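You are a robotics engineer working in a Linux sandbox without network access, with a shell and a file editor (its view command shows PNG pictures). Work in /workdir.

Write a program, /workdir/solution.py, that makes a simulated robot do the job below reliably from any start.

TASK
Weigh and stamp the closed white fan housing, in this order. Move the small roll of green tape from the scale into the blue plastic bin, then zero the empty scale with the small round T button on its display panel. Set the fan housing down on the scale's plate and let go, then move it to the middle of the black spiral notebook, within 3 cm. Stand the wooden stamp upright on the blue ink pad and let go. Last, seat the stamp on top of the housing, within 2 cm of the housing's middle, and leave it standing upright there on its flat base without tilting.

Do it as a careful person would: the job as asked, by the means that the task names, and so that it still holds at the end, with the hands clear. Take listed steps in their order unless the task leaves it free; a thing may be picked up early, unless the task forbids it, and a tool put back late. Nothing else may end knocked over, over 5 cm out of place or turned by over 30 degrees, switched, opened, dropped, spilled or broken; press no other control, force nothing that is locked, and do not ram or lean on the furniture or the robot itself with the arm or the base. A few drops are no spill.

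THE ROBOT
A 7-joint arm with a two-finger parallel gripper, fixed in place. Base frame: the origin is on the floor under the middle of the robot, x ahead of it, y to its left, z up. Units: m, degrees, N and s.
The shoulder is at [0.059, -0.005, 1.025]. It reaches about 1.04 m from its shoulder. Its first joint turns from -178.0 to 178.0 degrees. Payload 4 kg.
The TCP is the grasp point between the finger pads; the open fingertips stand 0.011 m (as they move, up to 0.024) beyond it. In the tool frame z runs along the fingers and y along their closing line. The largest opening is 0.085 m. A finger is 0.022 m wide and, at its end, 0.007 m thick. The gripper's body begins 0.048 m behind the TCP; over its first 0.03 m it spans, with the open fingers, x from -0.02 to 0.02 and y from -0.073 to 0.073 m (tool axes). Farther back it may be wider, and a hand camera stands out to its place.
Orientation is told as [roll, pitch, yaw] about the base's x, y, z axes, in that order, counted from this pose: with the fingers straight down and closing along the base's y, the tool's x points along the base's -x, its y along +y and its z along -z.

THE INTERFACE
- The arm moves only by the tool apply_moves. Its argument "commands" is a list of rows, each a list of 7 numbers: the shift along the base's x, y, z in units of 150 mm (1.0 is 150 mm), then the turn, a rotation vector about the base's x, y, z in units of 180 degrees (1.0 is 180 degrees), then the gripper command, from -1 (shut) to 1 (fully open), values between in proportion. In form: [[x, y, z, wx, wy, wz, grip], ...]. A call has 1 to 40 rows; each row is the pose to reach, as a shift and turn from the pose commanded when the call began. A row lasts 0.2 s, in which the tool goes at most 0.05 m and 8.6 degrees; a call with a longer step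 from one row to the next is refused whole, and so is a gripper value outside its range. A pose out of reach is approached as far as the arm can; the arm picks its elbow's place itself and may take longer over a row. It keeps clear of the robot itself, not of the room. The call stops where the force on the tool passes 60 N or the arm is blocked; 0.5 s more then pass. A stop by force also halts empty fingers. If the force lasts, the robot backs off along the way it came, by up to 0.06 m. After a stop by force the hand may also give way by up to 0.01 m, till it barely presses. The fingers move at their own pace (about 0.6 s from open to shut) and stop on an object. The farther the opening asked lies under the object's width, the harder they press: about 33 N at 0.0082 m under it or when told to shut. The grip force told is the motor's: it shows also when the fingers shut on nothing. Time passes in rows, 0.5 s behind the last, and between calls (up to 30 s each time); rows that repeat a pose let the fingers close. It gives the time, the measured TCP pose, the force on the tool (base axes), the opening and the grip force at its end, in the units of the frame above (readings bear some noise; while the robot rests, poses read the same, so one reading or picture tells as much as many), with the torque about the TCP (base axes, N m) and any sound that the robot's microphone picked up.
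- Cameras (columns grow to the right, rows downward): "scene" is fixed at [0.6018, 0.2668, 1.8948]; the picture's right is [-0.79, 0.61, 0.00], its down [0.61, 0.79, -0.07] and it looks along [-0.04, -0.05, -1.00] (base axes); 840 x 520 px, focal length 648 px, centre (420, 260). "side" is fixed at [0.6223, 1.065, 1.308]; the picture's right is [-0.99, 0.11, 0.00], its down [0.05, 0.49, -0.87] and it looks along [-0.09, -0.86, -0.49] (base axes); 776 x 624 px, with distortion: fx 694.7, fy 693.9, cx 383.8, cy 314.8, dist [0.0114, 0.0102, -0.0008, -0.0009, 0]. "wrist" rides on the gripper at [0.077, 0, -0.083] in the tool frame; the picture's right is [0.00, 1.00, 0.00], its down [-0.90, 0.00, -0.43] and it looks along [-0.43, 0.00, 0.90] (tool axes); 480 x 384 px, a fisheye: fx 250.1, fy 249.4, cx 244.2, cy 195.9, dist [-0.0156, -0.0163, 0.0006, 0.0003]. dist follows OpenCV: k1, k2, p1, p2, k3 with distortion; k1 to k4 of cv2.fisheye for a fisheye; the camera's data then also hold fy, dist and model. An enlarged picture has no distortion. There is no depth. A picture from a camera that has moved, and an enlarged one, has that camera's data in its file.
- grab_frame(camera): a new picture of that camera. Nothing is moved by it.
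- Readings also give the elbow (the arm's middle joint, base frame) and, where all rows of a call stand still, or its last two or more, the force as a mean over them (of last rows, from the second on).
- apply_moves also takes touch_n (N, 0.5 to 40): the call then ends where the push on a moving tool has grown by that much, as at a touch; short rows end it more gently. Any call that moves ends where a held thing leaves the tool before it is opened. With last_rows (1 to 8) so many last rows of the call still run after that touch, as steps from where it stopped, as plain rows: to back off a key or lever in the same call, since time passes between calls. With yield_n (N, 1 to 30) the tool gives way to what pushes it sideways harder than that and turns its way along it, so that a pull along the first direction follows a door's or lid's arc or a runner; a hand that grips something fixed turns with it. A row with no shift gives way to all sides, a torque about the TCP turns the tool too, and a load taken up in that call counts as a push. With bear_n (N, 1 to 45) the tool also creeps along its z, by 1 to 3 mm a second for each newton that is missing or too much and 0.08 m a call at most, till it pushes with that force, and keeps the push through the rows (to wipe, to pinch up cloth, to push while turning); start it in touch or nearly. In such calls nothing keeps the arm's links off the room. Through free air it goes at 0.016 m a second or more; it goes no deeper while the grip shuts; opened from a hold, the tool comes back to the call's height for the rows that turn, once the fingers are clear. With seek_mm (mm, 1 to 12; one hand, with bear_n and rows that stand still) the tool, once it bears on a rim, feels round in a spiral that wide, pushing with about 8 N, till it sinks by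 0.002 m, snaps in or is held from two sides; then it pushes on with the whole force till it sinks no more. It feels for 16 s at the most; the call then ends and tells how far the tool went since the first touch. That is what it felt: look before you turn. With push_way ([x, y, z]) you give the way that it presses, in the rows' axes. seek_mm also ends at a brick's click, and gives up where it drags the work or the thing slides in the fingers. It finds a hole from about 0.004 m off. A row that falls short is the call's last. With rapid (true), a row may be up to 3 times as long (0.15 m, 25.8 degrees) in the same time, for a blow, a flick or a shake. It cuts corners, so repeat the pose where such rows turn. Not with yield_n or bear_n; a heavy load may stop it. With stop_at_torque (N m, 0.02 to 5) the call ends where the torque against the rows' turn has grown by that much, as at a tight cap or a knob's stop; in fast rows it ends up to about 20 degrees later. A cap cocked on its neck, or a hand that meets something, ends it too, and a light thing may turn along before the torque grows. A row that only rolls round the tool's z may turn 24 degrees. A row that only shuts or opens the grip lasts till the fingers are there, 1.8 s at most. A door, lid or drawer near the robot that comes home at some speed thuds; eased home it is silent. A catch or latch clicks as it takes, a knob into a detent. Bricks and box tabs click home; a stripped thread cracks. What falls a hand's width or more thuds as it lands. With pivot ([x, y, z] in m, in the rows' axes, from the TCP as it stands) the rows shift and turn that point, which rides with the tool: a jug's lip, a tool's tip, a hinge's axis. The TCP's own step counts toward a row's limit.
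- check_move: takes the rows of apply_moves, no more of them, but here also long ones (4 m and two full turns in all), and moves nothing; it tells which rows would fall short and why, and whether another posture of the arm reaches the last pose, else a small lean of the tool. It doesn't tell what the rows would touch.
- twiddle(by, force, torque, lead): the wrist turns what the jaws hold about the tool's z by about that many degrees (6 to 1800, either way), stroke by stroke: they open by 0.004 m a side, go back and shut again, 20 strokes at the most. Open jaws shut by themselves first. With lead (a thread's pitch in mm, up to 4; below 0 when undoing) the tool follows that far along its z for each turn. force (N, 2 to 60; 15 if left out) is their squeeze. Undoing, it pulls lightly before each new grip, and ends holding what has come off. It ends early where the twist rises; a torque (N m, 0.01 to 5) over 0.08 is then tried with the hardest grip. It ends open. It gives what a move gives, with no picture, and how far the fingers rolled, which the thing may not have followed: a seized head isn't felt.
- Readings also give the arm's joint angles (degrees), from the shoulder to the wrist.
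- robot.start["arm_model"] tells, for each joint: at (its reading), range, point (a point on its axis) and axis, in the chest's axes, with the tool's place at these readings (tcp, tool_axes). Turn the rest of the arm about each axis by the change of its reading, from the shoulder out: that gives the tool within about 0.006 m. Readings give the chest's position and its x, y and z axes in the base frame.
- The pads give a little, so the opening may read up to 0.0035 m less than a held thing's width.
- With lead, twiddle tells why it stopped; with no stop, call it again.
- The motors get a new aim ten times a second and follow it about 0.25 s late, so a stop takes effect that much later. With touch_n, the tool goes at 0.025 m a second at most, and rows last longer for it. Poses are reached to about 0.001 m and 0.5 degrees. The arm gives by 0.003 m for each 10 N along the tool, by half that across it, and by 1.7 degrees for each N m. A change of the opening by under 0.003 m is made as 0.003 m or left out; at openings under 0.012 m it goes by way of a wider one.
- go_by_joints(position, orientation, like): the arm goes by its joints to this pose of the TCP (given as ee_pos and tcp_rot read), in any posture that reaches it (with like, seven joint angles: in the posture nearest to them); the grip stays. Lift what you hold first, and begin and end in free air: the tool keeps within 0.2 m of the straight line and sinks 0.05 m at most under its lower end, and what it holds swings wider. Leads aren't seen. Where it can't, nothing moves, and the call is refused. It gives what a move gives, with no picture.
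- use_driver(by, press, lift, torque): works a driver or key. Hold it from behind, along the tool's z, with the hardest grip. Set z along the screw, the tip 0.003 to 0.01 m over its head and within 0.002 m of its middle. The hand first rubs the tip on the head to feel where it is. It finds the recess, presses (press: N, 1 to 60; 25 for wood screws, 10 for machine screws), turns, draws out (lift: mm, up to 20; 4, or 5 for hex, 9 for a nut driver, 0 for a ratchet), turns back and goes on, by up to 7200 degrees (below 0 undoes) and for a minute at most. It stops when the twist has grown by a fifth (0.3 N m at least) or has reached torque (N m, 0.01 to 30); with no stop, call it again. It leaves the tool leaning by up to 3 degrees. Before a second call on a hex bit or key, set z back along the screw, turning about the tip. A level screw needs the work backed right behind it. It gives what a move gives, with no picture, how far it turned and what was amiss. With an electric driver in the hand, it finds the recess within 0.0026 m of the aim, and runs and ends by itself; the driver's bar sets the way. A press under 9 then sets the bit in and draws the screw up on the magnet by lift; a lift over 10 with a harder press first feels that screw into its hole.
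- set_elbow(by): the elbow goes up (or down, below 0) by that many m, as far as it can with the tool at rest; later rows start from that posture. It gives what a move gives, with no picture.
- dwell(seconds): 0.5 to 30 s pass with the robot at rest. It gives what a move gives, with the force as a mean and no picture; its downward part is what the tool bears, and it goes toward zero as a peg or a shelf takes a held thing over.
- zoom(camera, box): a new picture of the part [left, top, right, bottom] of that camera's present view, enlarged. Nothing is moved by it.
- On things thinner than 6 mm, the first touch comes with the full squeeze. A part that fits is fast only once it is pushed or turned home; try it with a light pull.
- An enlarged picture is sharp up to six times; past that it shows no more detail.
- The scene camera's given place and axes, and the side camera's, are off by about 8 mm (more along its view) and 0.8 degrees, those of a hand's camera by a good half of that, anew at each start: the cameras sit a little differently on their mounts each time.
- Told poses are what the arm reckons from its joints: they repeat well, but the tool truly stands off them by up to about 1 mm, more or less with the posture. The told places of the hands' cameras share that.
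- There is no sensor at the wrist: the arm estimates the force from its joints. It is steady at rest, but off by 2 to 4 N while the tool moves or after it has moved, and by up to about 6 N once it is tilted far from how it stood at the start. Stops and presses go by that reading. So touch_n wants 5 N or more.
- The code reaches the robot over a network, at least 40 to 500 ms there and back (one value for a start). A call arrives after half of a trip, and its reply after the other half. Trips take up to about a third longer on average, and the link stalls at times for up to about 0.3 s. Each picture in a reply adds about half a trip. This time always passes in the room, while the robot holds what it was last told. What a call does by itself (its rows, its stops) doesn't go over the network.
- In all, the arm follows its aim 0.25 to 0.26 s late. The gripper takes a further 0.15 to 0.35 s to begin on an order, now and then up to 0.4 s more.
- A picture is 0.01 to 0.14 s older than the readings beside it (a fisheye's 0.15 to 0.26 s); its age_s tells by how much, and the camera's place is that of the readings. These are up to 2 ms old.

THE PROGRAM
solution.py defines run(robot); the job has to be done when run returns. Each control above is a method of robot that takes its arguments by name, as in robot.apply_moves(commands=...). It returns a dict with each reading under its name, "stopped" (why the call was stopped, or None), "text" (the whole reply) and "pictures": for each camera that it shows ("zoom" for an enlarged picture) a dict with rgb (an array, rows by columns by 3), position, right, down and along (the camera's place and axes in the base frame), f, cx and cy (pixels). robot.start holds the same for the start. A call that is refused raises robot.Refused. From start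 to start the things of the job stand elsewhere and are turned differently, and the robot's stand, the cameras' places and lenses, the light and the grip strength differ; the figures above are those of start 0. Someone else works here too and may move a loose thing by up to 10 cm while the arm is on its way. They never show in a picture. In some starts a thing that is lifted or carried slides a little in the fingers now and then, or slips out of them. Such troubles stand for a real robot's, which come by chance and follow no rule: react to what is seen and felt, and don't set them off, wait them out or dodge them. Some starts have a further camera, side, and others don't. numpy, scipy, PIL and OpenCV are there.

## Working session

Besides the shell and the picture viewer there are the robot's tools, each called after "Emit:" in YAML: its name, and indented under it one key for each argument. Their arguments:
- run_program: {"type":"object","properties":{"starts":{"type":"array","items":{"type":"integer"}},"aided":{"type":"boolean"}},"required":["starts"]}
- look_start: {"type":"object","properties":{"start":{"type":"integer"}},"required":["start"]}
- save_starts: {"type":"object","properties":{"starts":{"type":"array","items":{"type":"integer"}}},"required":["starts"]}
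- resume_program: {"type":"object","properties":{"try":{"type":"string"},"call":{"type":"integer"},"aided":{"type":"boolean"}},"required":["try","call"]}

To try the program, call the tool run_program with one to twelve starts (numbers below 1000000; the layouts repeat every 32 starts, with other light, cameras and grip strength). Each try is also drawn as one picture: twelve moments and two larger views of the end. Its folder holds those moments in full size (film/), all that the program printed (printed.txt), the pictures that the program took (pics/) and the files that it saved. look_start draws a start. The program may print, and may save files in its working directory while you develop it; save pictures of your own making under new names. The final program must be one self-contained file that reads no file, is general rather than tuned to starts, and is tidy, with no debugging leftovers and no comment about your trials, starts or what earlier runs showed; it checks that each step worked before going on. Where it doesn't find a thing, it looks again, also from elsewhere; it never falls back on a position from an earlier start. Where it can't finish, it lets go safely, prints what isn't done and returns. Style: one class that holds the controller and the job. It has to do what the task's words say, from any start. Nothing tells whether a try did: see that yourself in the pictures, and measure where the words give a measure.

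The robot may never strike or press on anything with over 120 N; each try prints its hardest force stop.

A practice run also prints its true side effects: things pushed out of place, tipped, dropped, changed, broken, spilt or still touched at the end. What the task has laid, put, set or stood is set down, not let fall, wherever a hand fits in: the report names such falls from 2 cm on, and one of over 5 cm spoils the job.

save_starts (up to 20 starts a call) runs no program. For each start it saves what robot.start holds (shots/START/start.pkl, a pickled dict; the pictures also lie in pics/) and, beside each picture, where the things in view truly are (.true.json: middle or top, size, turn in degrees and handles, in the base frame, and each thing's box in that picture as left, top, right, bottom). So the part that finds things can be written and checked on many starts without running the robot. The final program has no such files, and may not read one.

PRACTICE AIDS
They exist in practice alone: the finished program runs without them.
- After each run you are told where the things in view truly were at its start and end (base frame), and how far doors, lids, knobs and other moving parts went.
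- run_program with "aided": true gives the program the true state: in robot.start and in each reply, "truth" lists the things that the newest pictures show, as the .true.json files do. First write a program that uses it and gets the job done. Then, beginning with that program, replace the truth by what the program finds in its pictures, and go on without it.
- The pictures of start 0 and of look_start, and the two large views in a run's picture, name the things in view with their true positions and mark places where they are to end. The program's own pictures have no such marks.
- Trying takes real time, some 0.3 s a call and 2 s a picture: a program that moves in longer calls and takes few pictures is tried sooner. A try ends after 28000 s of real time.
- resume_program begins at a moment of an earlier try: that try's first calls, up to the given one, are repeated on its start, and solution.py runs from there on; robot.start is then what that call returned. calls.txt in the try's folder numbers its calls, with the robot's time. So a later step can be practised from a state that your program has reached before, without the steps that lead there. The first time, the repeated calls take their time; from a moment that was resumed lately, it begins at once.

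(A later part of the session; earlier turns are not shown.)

```bash
cd /workdir && ls runs/008_start0 && grep -v "^  #" runs/008_start0/dev.txt | cut -c1-200; grep -E "STOP|HEARD" runs/008_start0/dev.txt | cut -c1-260
```

```text
calls.txt
dev.txt
film
film.png
log.pkl
pics
printed.txt
solution.py
find scale pic0 [1.8  1.33 0.77] 10.4s at [ 0.7832 -0.001   0.7711] yaw -90 tilt 0 ERR [ 3.2 -1.  11.1] truetilt 0
find notebook pic0 [1.26 1.01 0.82] 5.9s at [0.4581 0.5193 0.7652] yaw 179 tilt 0 ERR [ 2.1 -1.7  5.7] truetilt 0
find pad pic0 [1.64 1.1  0.94] 1.9s at [ 5.318e-01 -6.000e-04  7.627e-01] yaw -76 tilt 0 ERR [ 3.8 -3.6  2.7] truetilt 0
find bin pic0 [1.85 1.17 0.96] 0.9s at [0.7079 0.1916 0.7694] yaw 96 tilt 0 ERR [ 2.9 -0.9  9.4] truetilt 0
find housing pic0 [1.87 0.6  0.9 ] 5.8s at [0.6963 0.4193 0.7699] yaw -90 tilt 0 ERR [ 2.3 -1.7  9.4] truetilt 0
find tape pic0 [1.83 0.65 0.35] 0.2s at [ 0.8034 -0.0037  0.7778] yaw 6 tilt 0 ERR [ 5.4 -3.7  0.3] truetilt 0
find stamp pic0 [1.9  1.27 1.25 0.89 0.83 0.61 1.19 1.23 1.02] 2.0s at [0.4612 0.1831 0.7607] yaw 89 tilt 0 ERR [ 2.2 -2.9  1.2] truetilt 0
find scale pic1 [1.88 1.24 1.27 1.88] 0.4s at [0.7808 0.0018 0.7593] yaw -90 tilt 0 d=3.8 ERR [ 0.8  1.8 -0.7] truetilt 0
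calibrated [-1.4  0.7  0.9] bench 0.7593
BRING tape bin
find bin pic2 [1.74 1.01 0.85 1.3 ] 0.4s at [0.7054 0.1941 0.7587] yaw 96 tilt 0 d=3.6 ERR [ 0.5  1.6 -1.3] truetilt 0
find tape pic3 [1.88 0.31 0.28 1.29] 0.1s at [0.7991 0.0019 0.7774] yaw 6 tilt 0 d=7.1 ERR [ 1.1  1.9 -0.1] truetilt 0
obstacles tape 0
grasp tape [-0.013  0.018  0.029] head 30 lean [4. 2.] 0.3s
find tape pic4 [1.81 0.44 0.57 0.18] 0.2s at [ 0.753  -0.0311  0.7774] yaw 6 tilt 0 d=56.7 ERR [ 1.   1.9 -0.1] truetilt 0
pick tape PICKFAIL
find bin pic5 [1.78 0.98 0.92 1.78] 0.4s at [0.7055 0.1945 0.7582] yaw 96 tilt 0 d=0.7 ERR [ 0.5  2.1 -1.8] truetilt 0
find tape pic6 [1.9  0.3  0.48 1.9 ] 0.2s at [ 0.7532 -0.0309  0.7771] yaw 6 tilt 0 d=0.4 ERR [ 1.2  2.1 -0.4] truetilt 0
obstacles tape 0
grasp tape [-0.006 -0.021  0.028] head -15 lean [0. 0.] 0.9s
find tape pic7 [1.86 0.36 0.51 1.86] 0.2s at [ 0.7531 -0.0315  0.7777] yaw 6 tilt 0 d=0.9 ERR [1.1 1.5 0.2] truetilt 0
pick tape True
track tape True 0.0 tilt 0
find bin pic8 [1.59 1.27 1.31 1.59] 0.3s at [0.7049 0.1944 0.7592] yaw 96 tilt 0 d=1.1 ERR [-0.1  2.  -0.8] truetilt 0
put tape True
find tape pic9 [1.85 0.22 0.27 1.85] 0.2s at [0.6927 0.1933 0.7634] yaw 90 tilt 0 d=2.2 ERR [ 0.7  2.3 -0.1] truetilt 0
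find bin pic10 [1.78 1.   1.26 1.78] 0.3s at [0.7052 0.1947 0.7589] yaw 96 tilt 0 d=0.8 ERR [ 0.2  2.2 -1.1] truetilt 0
confirm tape bin True [-0.  12.6  1.5]
find scale pic11 [1.88 1.31 1.   1.88] 0.5s at [0.7809 0.0025 0.7595] yaw -90 tilt 0 d=0.7 ERR [ 0.9  2.5 -0.5] truetilt 0
find scale pic12 [1.75 1.5  1.48 1.74] 0.5s at [0.7805 0.0014 0.7598] yaw -90 tilt 0 d=1.2 ERR [ 0.5  1.4 -0.2] truetilt 0
BRING housing scale
find scale pic13 [1.88 1.28 0.99 1.88] 0.6s at [0.7807 0.0022 0.7595] yaw -90 tilt 0 d=0.9 ERR [ 0.7  2.2 -0.5] truetilt 0
find housing pic14 [1.87 0.64 0.63 1.87] 0.8s at [0.6934 0.4236 0.7619] yaw -90 tilt 0 d=5.8 ERR [-0.6  2.6  1.4] truetilt 0
obstacles housing 0
grasp housing [0.025 0.004 0.028] head -180 lean [-10.   4.] 0.2s
find housing pic16 [1.72 1.11 1.05 1.72] 0.9s at [0.6928 0.4235 0.7612] yaw -90 tilt 0 d=0.9 ERR [-1.2  2.5  0.7] truetilt 0
pick housing True
track housing True 4.3 tilt 2
find scale pic17 [1.84 1.24 1.05 1.84] 0.4s at [0.7806 0.002  0.7595] yaw -90 tilt 0 d=0.2 ERR [ 0.6  2.  -0.5] truetilt 0
put housing True
find housing pic18 [1.58 1.2  0.7  1.58] 1.0s at [0.8055 0.0031 0.7795] yaw 180 tilt 0 d=2.2 ERR [1.5 2.1 1. ] truetilt 0
find scale pic19 [1.87 1.23 0.67 1.87] 0.4s at [0.7809 0.0019 0.7592] yaw -90 tilt 0 d=0.4 ERR [ 0.9  1.9 -0.8] truetilt 0
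confirm housing scale True [-1.2  0.7  2.2]
BRING housing notebook
find notebook pic20 [1.1  1.26 0.97 1.1 ] 0.3s at [0.4544 0.5234 0.7593] yaw 180 tilt 0 d=5.5 ERR [-1.6  2.4 -0.2] truetilt 0
find housing pic21 [1.51 1.19 0.59 1.51] 1.0s at [0.8054 0.0034 0.7806] yaw 180 tilt 0 d=1.1 ERR [1.4 2.4 2.1] truetilt 0
obstacles housing 0
grasp housing [0.013 0.006 0.026] head 180 lean [-5.  0.] 0.2s
find housing pic22 [1.62 1.   0.99 1.62] 1.0s at [0.8054 0.0028 0.7788] yaw 180 tilt 0 d=1.9 ERR [1.4 1.8 0.3] truetilt 0
pick housing True
track housing True 7.7 tilt 3
find notebook pic23 [1.33 1.51 1.42 1.51] 0.3s at [0.4543 0.5221 0.7593] yaw 179 tilt 0 d=1.3 ERR [-1.7  1.1 -0.2] truetilt 0
put housing True
find housing pic24 [1.88 0.61 0.62 1.88] 0.8s at [0.4538 0.5245 0.7751] yaw -90 tilt 0 d=2.9 ERR [-0.2  1.5  1.6] truetilt 0
find notebook pic25 [1.31 1.33 0.92 1.33] 0.3s at [0.4548 0.5226 0.759 ] yaw 179 tilt 0 d=1.1 ERR [-1.2  1.6 -0.5] truetilt 0
confirm housing notebook True [ 0.  -1.9  3.1]
BRING stamp pad
find pad pic26 [1.69 1.16 0.92 1.58] 0.5s at [0.5267 0.0062 0.7531] yaw -76 tilt 0 d=10.6 ERR [-1.3  3.2 -6.9] truetilt 0 BIGERR
find stamp pic27 [1.81 1.28 1.15 0.58 0.57 0.67 1.14 0.94 0.7  1.82] 0.5s at [0.4593 0.1877 0.7588] yaw 90 tilt 0 d=4.9 ERR [ 0.3  1.7 -0.7] truetilt 0
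obstacles stamp 0
grasp stamp [0.    0.    0.075] head 0 lean [0. 0.] 0.0s
find stamp pic31 [1.75 1.11 1.05 0.99 0.91 0.79 1.42 1.14 0.81 1.75] 0.3s at [0.4587 0.1877 0.7587] yaw 90 tilt 0 d=0.6 ERR [-0.3  1.7 -0.8] truetilt 0
pick stamp True
track stamp True 0.0 tilt 0
find pad pic32 [1.78 0.95 1.42 1.6 ] 0.3s at [0.5287 0.004  0.7606] yaw -76 tilt 0 d=8.1 ERR [0.7 1.  0.6] truetilt 0
find pad pic33 [1.62 1.38 0.97 1.62] 0.3s at [0.5291 0.0049 0.7583] yaw -76 tilt 0 d=2.5 ERR [ 1.1  1.9 -1.7] truetilt 0
track stamp True 0.0 tilt 0
find pad pic34 [1.8  0.91 1.23 1.8 ] 0.2s at [0.5286 0.004  0.7603] yaw -76 tilt 0 d=2.2 ERR [0.6 1.  0.3] truetilt 0
put stamp True
find stamp pic35 [1.8  1.23 1.12 0.92 0.61 0.52 1.11 1.04 0.64 1.8 ] 0.3s at [0.5299 0.0058 0.7726] yaw -71 tilt 0 d=1.7 ERR [ 0.9  1.8 -1.9] truetilt 0
find pad pic36 [1.6  1.1  0.9  1.71] 0.2s at [0.5293 0.0047 0.7583] yaw -76 tilt 0 d=0.3 ERR [ 1.3  1.7 -1.7] truetilt 0
confirm stamp pad True [-0.9  0.9  0.4]
find housing pic37 [1.88 0.62 0.36 1.88] 0.7s at [0.4537 0.5247 0.775 ] yaw -90 tilt 0 d=0.3 ERR [-0.3  1.7  1.5] truetilt 0
find notebook pic38 [1.31 1.33 0.79 1.33] 0.2s at [0.4549 0.523  0.7591] yaw 179 tilt 0 d=0.4 ERR [-1.1  2.  -0.4] truetilt 0
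confirm housing notebook True [ 0.2 -1.7  2.8]
BRING stamp housing
find housing pic39 [1.88 0.62 0.24 1.88] 0.6s at [0.4531 0.5246 0.7744] yaw -90 tilt 0 d=0.9 ERR [-0.9  1.6  0.9] truetilt 0
find stamp pic40 [1.79 1.17 1.08 0.9  0.63 0.6  1.16 1.12 0.53 1.79] 0.3s at [0.5301 0.0062 0.7729] yaw -71 tilt 0 d=0.5 ERR [ 1.1  2.2 -1.6] truetilt 0
obstacles stamp 0
grasp stamp [0.    0.    0.075] head 0 lean [0. 0.] 0.0s
find stamp pic41 [1.72 1.28 1.06 1.06 0.95 0.83 1.29 0.9  0.95 1.71] 0.3s at [0.5297 0.0046 0.7727] yaw -71 tilt 0 d=1.6 ERR [ 0.7  0.6 -1.8] truetilt 0
pick stamp True
put stamp PUTFAIL
find housing pic42 [1.88 0.62 0.92 1.88] 0.7s at [0.4535 0.5244 0.7744] yaw -90 tilt 0 d=0.4 ERR [-0.5  1.4  0.9] truetilt 0
find stamp pic43 [1.   0.85 0.88 1.52 0.67 0.72 1.21 1.1  0.77 0.68] 0.3s at [0.4989 0.2021 0.7735] yaw -168 tilt 90 d=172.6 ERR [-0.1 -0.3 -1.5] truetilt 89
BRING stamp pad
find pad pic44 [1.68 1.16 1.11 1.76] 0.4s at [0.5291 0.0049 0.7584] yaw -76 tilt 0 d=0.3 ERR [ 1.1  1.9 -1.6] truetilt 0
find stamp pic45 [1.11 0.89 0.86 1.46 0.84 0.78 1.34 0.94 1.02 1.46] 0.4s at [0.4997 0.2022 0.7741] yaw -168 tilt 90 d=1.0 ERR [ 0.4 -0.2 -0.9] truetilt 89
obstacles stamp 0
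grasp stamp [0.    0.01  0.082] head 90 lean [ -0. -35.] 0.0s
find stamp pic47 [0.93 0.8  0.83 1.7  0.65 0.62 1.21 1.19 1.11 1.68] 0.4s at [0.4994 0.2013 0.7741] yaw -167 tilt 90 d=1.0 ERR [-0.  -1.1 -0.9] truetilt 89
pick stamp True
track stamp True 0.0 tilt 0
find pad pic48 [1.76 1.61 1.21 1.75] 0.4s at [0.5302 0.0049 0.7594] yaw -76 tilt 0 d=1.5 ERR [ 2.2  1.9 -0.6] truetilt 0
put stamp True
find stamp pic49 [1.82 1.21 1.14 0.67 0.6  0.64 1.08 0.86 0.8  1.82] 0.4s at [0.5302 0.0061 0.7725] yaw -76 tilt 0 d=1.2 ERR [ 1.2  1.1 -2. ] truetilt 0
find pad pic50 [1.65 0.98 1.   1.72] 0.3s at [0.5292 0.0047 0.7581] yaw -76 tilt 0 d=0.4 ERR [ 1.2  1.7 -1.9] truetilt 0
confirm stamp pad True [-1.1  1.3  0.4]
find housing pic51 [1.88 0.62 0.92 1.88] 0.8s at [0.4533 0.5245 0.7746] yaw -90 tilt 0 d=0.3 ERR [-0.7  1.5  1.1] truetilt 0
find stamp pic52 [1.8  1.17 1.14 0.7  0.59 0.63 0.98 0.84 0.71 1.8 ] 0.4s at [0.5302 0.0065 0.7726] yaw -76 tilt 0 d=0.4 ERR [ 1.2  1.5 -1.9] truetilt 0
obstacles stamp 0
grasp stamp [0.    0.    0.075] head 0 lean [0. 0.] 0.0s
find stamp pic53 [1.72 1.   0.94 1.06 0.92 0.85 1.49 1.15 1.05 1.71] 0.4s at [0.53   0.0053 0.772 ] yaw -76 tilt 0 d=1.3 ERR [ 1.   0.3 -2.5] truetilt 0
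pick stamp True
track stamp True 6.4 tilt 4
find housing pic54 [1.57 0.53 0.18 1.57] 0.4s at [0.453  0.5242 0.7752] yaw -90 tilt 0 d=0.7 ERR [-1.   1.2  1.7] truetilt 0
put stamp True
find stamp pic55 [1.85 1.34 1.14 0.7  0.71 0.7  1.14 0.65 0.81 1.85] 0.4s at [0.4574 0.519  0.7989] yaw 90 tilt 0 d=1.2 ERR [-0.6  2.   0.4] truetilt 0
find housing pic56 [0.63 0.66 0.58 1.79] 0.4s at [0.4534 0.5248 0.7749] yaw -90 tilt 0 d=0.4 ERR [-0.6  1.8  1.4] truetilt 0
confirm stamp housing True [-0.2  0.  -1. ]
find housing pic57 [0.63 0.63 0.55 1.78] 0.5s at [0.4534 0.5248 0.7748] yaw -90 tilt 0 d=0.1 ERR [-0.6  1.8  1.3] truetilt 0
find notebook pic58 [1.29 1.31 0.76 1.31] 0.2s at [0.4548 0.5229 0.7592] yaw 179 tilt 0 d=0.1 ERR [-1.2  1.9 -0.3] truetilt 0
confirm housing notebook True [ 0.5 -1.9  2.6]
  #27 t=72.6 n=20 {'touch_n': 5} ee=[0.7135, 0.187, 0.7924] err=[-0.1 -0.1 14.7] w=0.0163 F=[0.1, 1.8, 0.3] j=[10, 66, -17, 43, 16, 73, 52] STOP stopped in row 13: the force on the tool changed by as much as was asked; the commanded po 
  #38 t=93.1 n=18 {'touch_n': 7} ee=[0.6948, -0.0534, 0.802] err=[0.4 0.1 5. ] w=0.0 F=[-1.6, -0.6, 6.0] j=[-6, 58, -2, 59, 2, 64, -1]  HEARD click
  #55 t=131.8 n=21 {'touch_n': 5} ee=[0.7825, -0.0024, 0.8096] err=[ 0.1  0.3 13.7] w=0.053 F=[-1.4, 0.4, -0.4] j=[-1, 62, -5, 49, 8, 58, -4] STOP stopped in row 14: the force on the tool changed by as much as was asked; the commanded po 
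  #74 t=176.2 n=21 {'touch_n': 5} ee=[0.4583, 0.5165, 0.8025] err=[-0.1  0.3 14.1] w=0.0513 F=[0.9, 0.9, 1.0] j=[40, 58, -23, 64, 20, 56, 28] STOP stopped in row 12: the force on the tool changed by as much as was asked; the commanded po 
  #102 t=230.9 n=21 {'touch_n': 5} ee=[0.5292, 0.0039, 0.8476] err=[ 0.1 -0.6 12.2] w=0.0296 F=[-1.0, -0.2, 1.3] j=[14, 36, 21, 98, -16, 50, -57] STOP stopped in row 13: the force on the tool changed by as much as was asked; the commanded po 
  #121 t=268.8 n=27  ee=[0.4979, 0.2264, 0.8999] err=[  40.4 -292.6   -4.7] w=0.0 F=[-1.0, 0.5, 1.3] j=[29, 33, 3, 90, -1, 58, -28] STOP stopped in row 13: the held thing left the tool; the commanded pose is now the measured on 
  #140 t=309.9 n=20 {'touch_n': 5} ee=[0.5398, 0.0083, 0.8542] err=[ 0.7  0.3 12.4] w=0.0299 F=[-0.9, 2.5, 2.0] j=[4, 61, -2, 52, 7, 102, 8] STOP stopped in row 13: the force on the tool changed by as much as was asked; the commanded po 
  #160 t=355.3 n=21 {'touch_n': 5} ee=[0.4575, 0.5191, 0.8709] err=[-0.1  1.1 10. ] w=0.0296 F=[-0.2, 0.9, 1.6] j=[42, 60, -26, 45, 19, 80, 32] STOP stopped in row 16: the force on the tool changed by as much as was asked; the commanded po 
```

View /workdir/runs/008_start0/film.png

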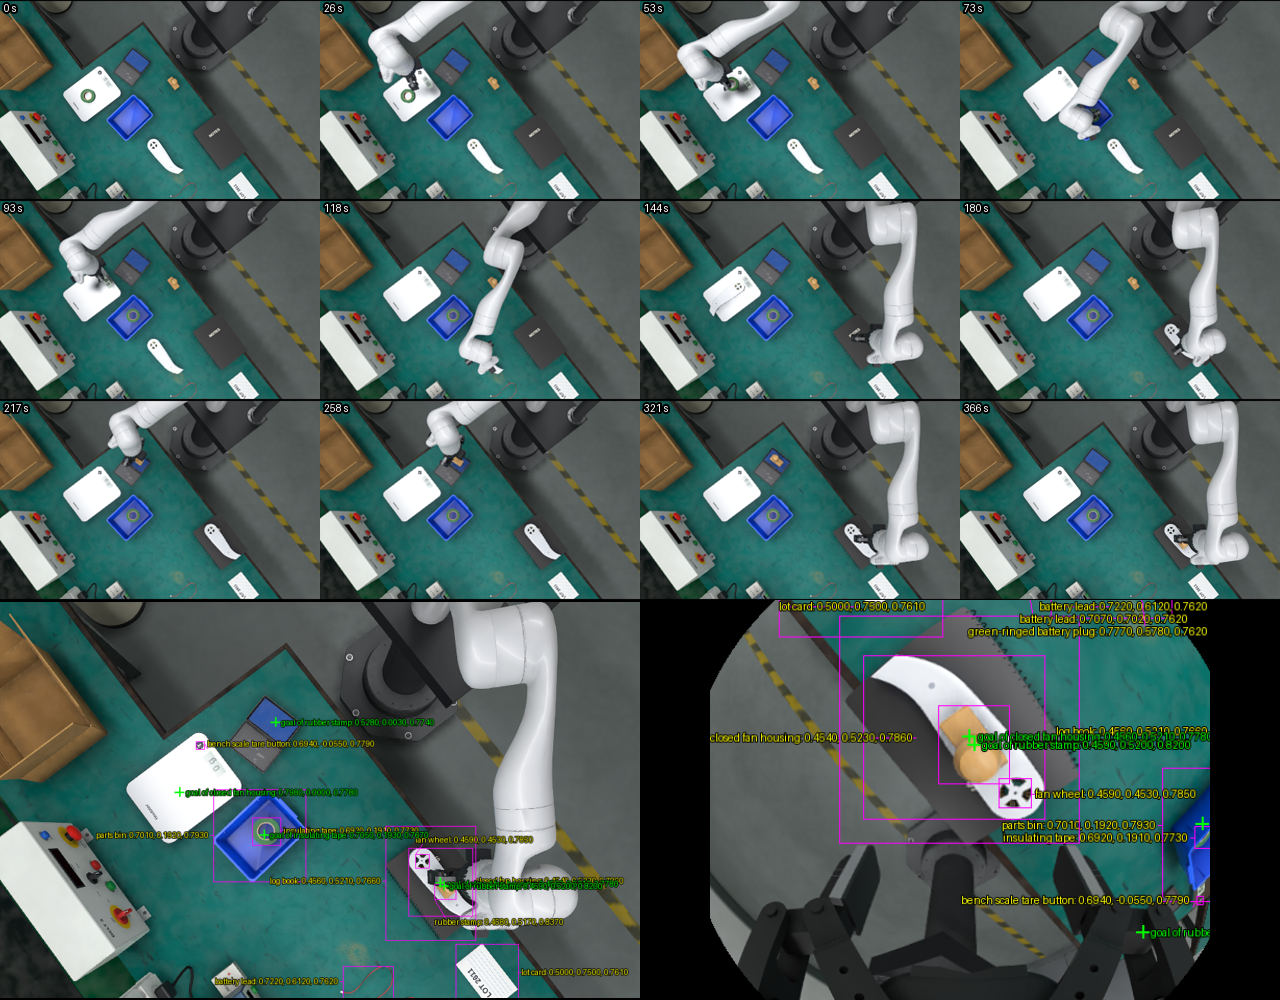

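```bash
cd /workdir && for s in 15 26; do echo "=== $s"; grep -E "NOTFOUND|BIGERR|FAIL|UNSEATED|CRASH|^track|^grasp|^obstacles|find notebook|confirm|BRING|left the tool" runs/008_start$s/dev.txt | cut -c1-170; done
```

```text
=== 15
find notebook pic0 [1.65 1.37 1.09] 5.2s at [0.161  0.5066 0.7409] yaw -136 tilt 0 ERR [  4.  -13.4 -18.6] truetilt 0
BRING tape bin
obstacles tape 0
grasp tape [0.    0.022 0.028] head 0 lean [0. 0.] 0.3s
track tape True 0.0 tilt 0
confirm tape bin True [  1.8 -13.9   1.7]
BRING housing scale
obstacles housing 8829
grasp housing [0.025 0.001 0.031] head -179 lean [-10.  13.] 0.8s
track housing True 0.0 tilt 0
confirm housing scale True [-0.6  0.2  2.2]
BRING housing notebook
find notebook pic19 [1.52 1.33 0.88 0.43] 0.4s at [0.1577 0.5197 0.7589] yaw -135 tilt 0 d=13.6 ERR [ 0.7 -0.3 -0.6] truetilt 0
obstacles housing 0
grasp housing [0.012 0.006 0.025] head 180 lean [0. 0.] 0.2s
track housing True 0.0 tilt 0
find notebook pic22 [1.51 1.52 1.51 1.51] 0.3s at [0.1571 0.5198 0.759 ] yaw -135 tilt 0 d=0.6 ERR [ 0.1 -0.2 -0.5] truetilt 0
find notebook pic24 [1.66 1.67 0.99 1.67] 0.3s at [0.1575 0.5196 0.7592] yaw -135 tilt 0 d=0.3 ERR [ 0.5 -0.4 -0.3] truetilt 0
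confirm housing notebook True [-0.8  1.   2.6]
BRING stamp pad
obstacles stamp 0
grasp stamp [0.    0.    0.075] head 180 lean [0. 0.] 0.0s
track stamp True 0.0 tilt 0
confirm stamp pad True [0.2 0.7 0.2]
find notebook pic33 [1.66 1.67 0.97 1.66] 0.2s at [0.1577 0.5199 0.7591] yaw -135 tilt 0 d=0.4 ERR [ 0.7 -0.1 -0.4] truetilt 0
confirm housing notebook True [-1.   0.6  2.7]
BRING stamp housing
obstacles stamp 0
grasp stamp [0.    0.    0.075] head 180 lean [0. 0.] 0.0s
track stamp True 0.0 tilt 0
confirm stamp housing True [ 0.8  0.5 -0.7]
find notebook pic41 [1.65 1.66 0.98 1.65] 0.2s at [0.1575 0.5196 0.759 ] yaw -135 tilt 0 d=0.4 ERR [ 0.5 -0.4 -0.5] truetilt 0
confirm housing notebook True [-0.9  0.9  3.1]
=== 26
find notebook pic0 [1.54 1.26 0.73] 3.9s at [0.4428 0.4917 0.7522] yaw -14 tilt 0 ERR [ 2.8 -5.3 -7.3] truetilt 0
BRING tape bin
obstacles tape 0
grasp tape [-0.004 -0.022  0.03 ] head 0 lean [10.  0.] 1.5s
track tape True 0.0 tilt 10
confirm tape bin True [-4.6 15.3  2. ]
BRING housing scale
obstacles housing 0
grasp housing [0.016 0.004 0.029] head -179 lean [-15.   4.] 0.2s
track housing True 0.0 tilt 0
confirm housing scale True [-0.3  1.2  1.3]
BRING housing notebook
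find notebook pic17 [1.36 1.17 0.99 0.99] 0.4s at [0.4415 0.4979 0.7589] yaw -14 tilt 0 d=6.4 ERR [ 1.5  0.9 -0.6] truetilt 0
obstacles housing 0
grasp housing [0.012 0.006 0.025] head 180 lean [0. 0.] 0.2s
  #64 t=152.7 n=30  ee=[0.4787, 0.4243, 0.8963] err=[ 33.3 -60.2  69.2] w=0.0056 F=[0.0, 0.7, 0.1] j=[39, 47, -14, 64, 11, 70, 16] STOP stopped in row 23: the held thing 
put housing PUTFAIL
find notebook pic20 [1.37 1.1  1.02 1.37] 0.4s at [0.4411 0.4976 0.7593] yaw -14 tilt 0 d=0.6 ERR [ 1.1  0.6 -0.2] truetilt 0
obstacles housing 0
grasp housing [-0.008  0.006  0.025] head 180 lean [0. 0.] 0.2s
  #76 t=173.2 n=15  ee=[0.502, 0.4292, 0.896] err=[ 52.8 -74.3  68.7] w=0.0 F=[-0.9, 1.4, 0.8] j=[38, 50, -13, 58, 10, 73, 15] STOP stopped in row 8: the held thing left 
put housing PUTFAIL
find notebook pic24 [1.29 1.09 0.66 1.29] 0.3s at [0.4412 0.4978 0.7591] yaw -14 tilt 0 d=0.3 ERR [ 1.2  0.8 -0.4] truetilt 0
obstacles housing 0
grasp housing [0.002 0.006 0.025] head 180 lean [0. 0.] 0.2s
track housing True 0.0 tilt 0
find notebook pic28 [1.38 1.38 1.46 1.38] 0.2s at [0.4405 0.4972 0.76  ] yaw -14 tilt 0 d=1.2 ERR [0.5 0.2 0.5] truetilt 0
find notebook pic30 [1.48 1.48 1.08 1.48] 0.2s at [0.4412 0.4978 0.7594] yaw -14 tilt 0 d=0.3 ERR [ 1.2  0.8 -0.1] truetilt 0
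confirm housing notebook True [-0.3  0.6  1.9]
BRING stamp pad
obstacles stamp 3556
grasp stamp [0.    0.    0.075] head -90 lean [0. 0.] 0.0s
track stamp True 0.0 tilt 0
confirm stamp pad True [0.8 1.2 0.9]
find notebook pic41 [1.45 1.45 1.09 1.45] 0.2s at [0.4411 0.498  0.7593] yaw -14 tilt 0 d=0.2 ERR [ 1.1  1.  -0.2] truetilt 0
confirm housing notebook True [0.  0.9 2.2]
BRING stamp housing
obstacles stamp 0
grasp stamp [0.    0.    0.075] head 0 lean [0. 0.] 0.0s
track stamp True 0.0 tilt 0
confirm stamp housing True [-0.8  1.4 -0.5]
find notebook pic49 [1.5  1.49 1.07 1.5 ] 0.3s at [0.4412 0.4981 0.7594] yaw -14 tilt 0 d=0.2 ERR [ 1.2  1.1 -0.1] truetilt 0
confirm housing notebook True [0.  0.8 2.4]
```

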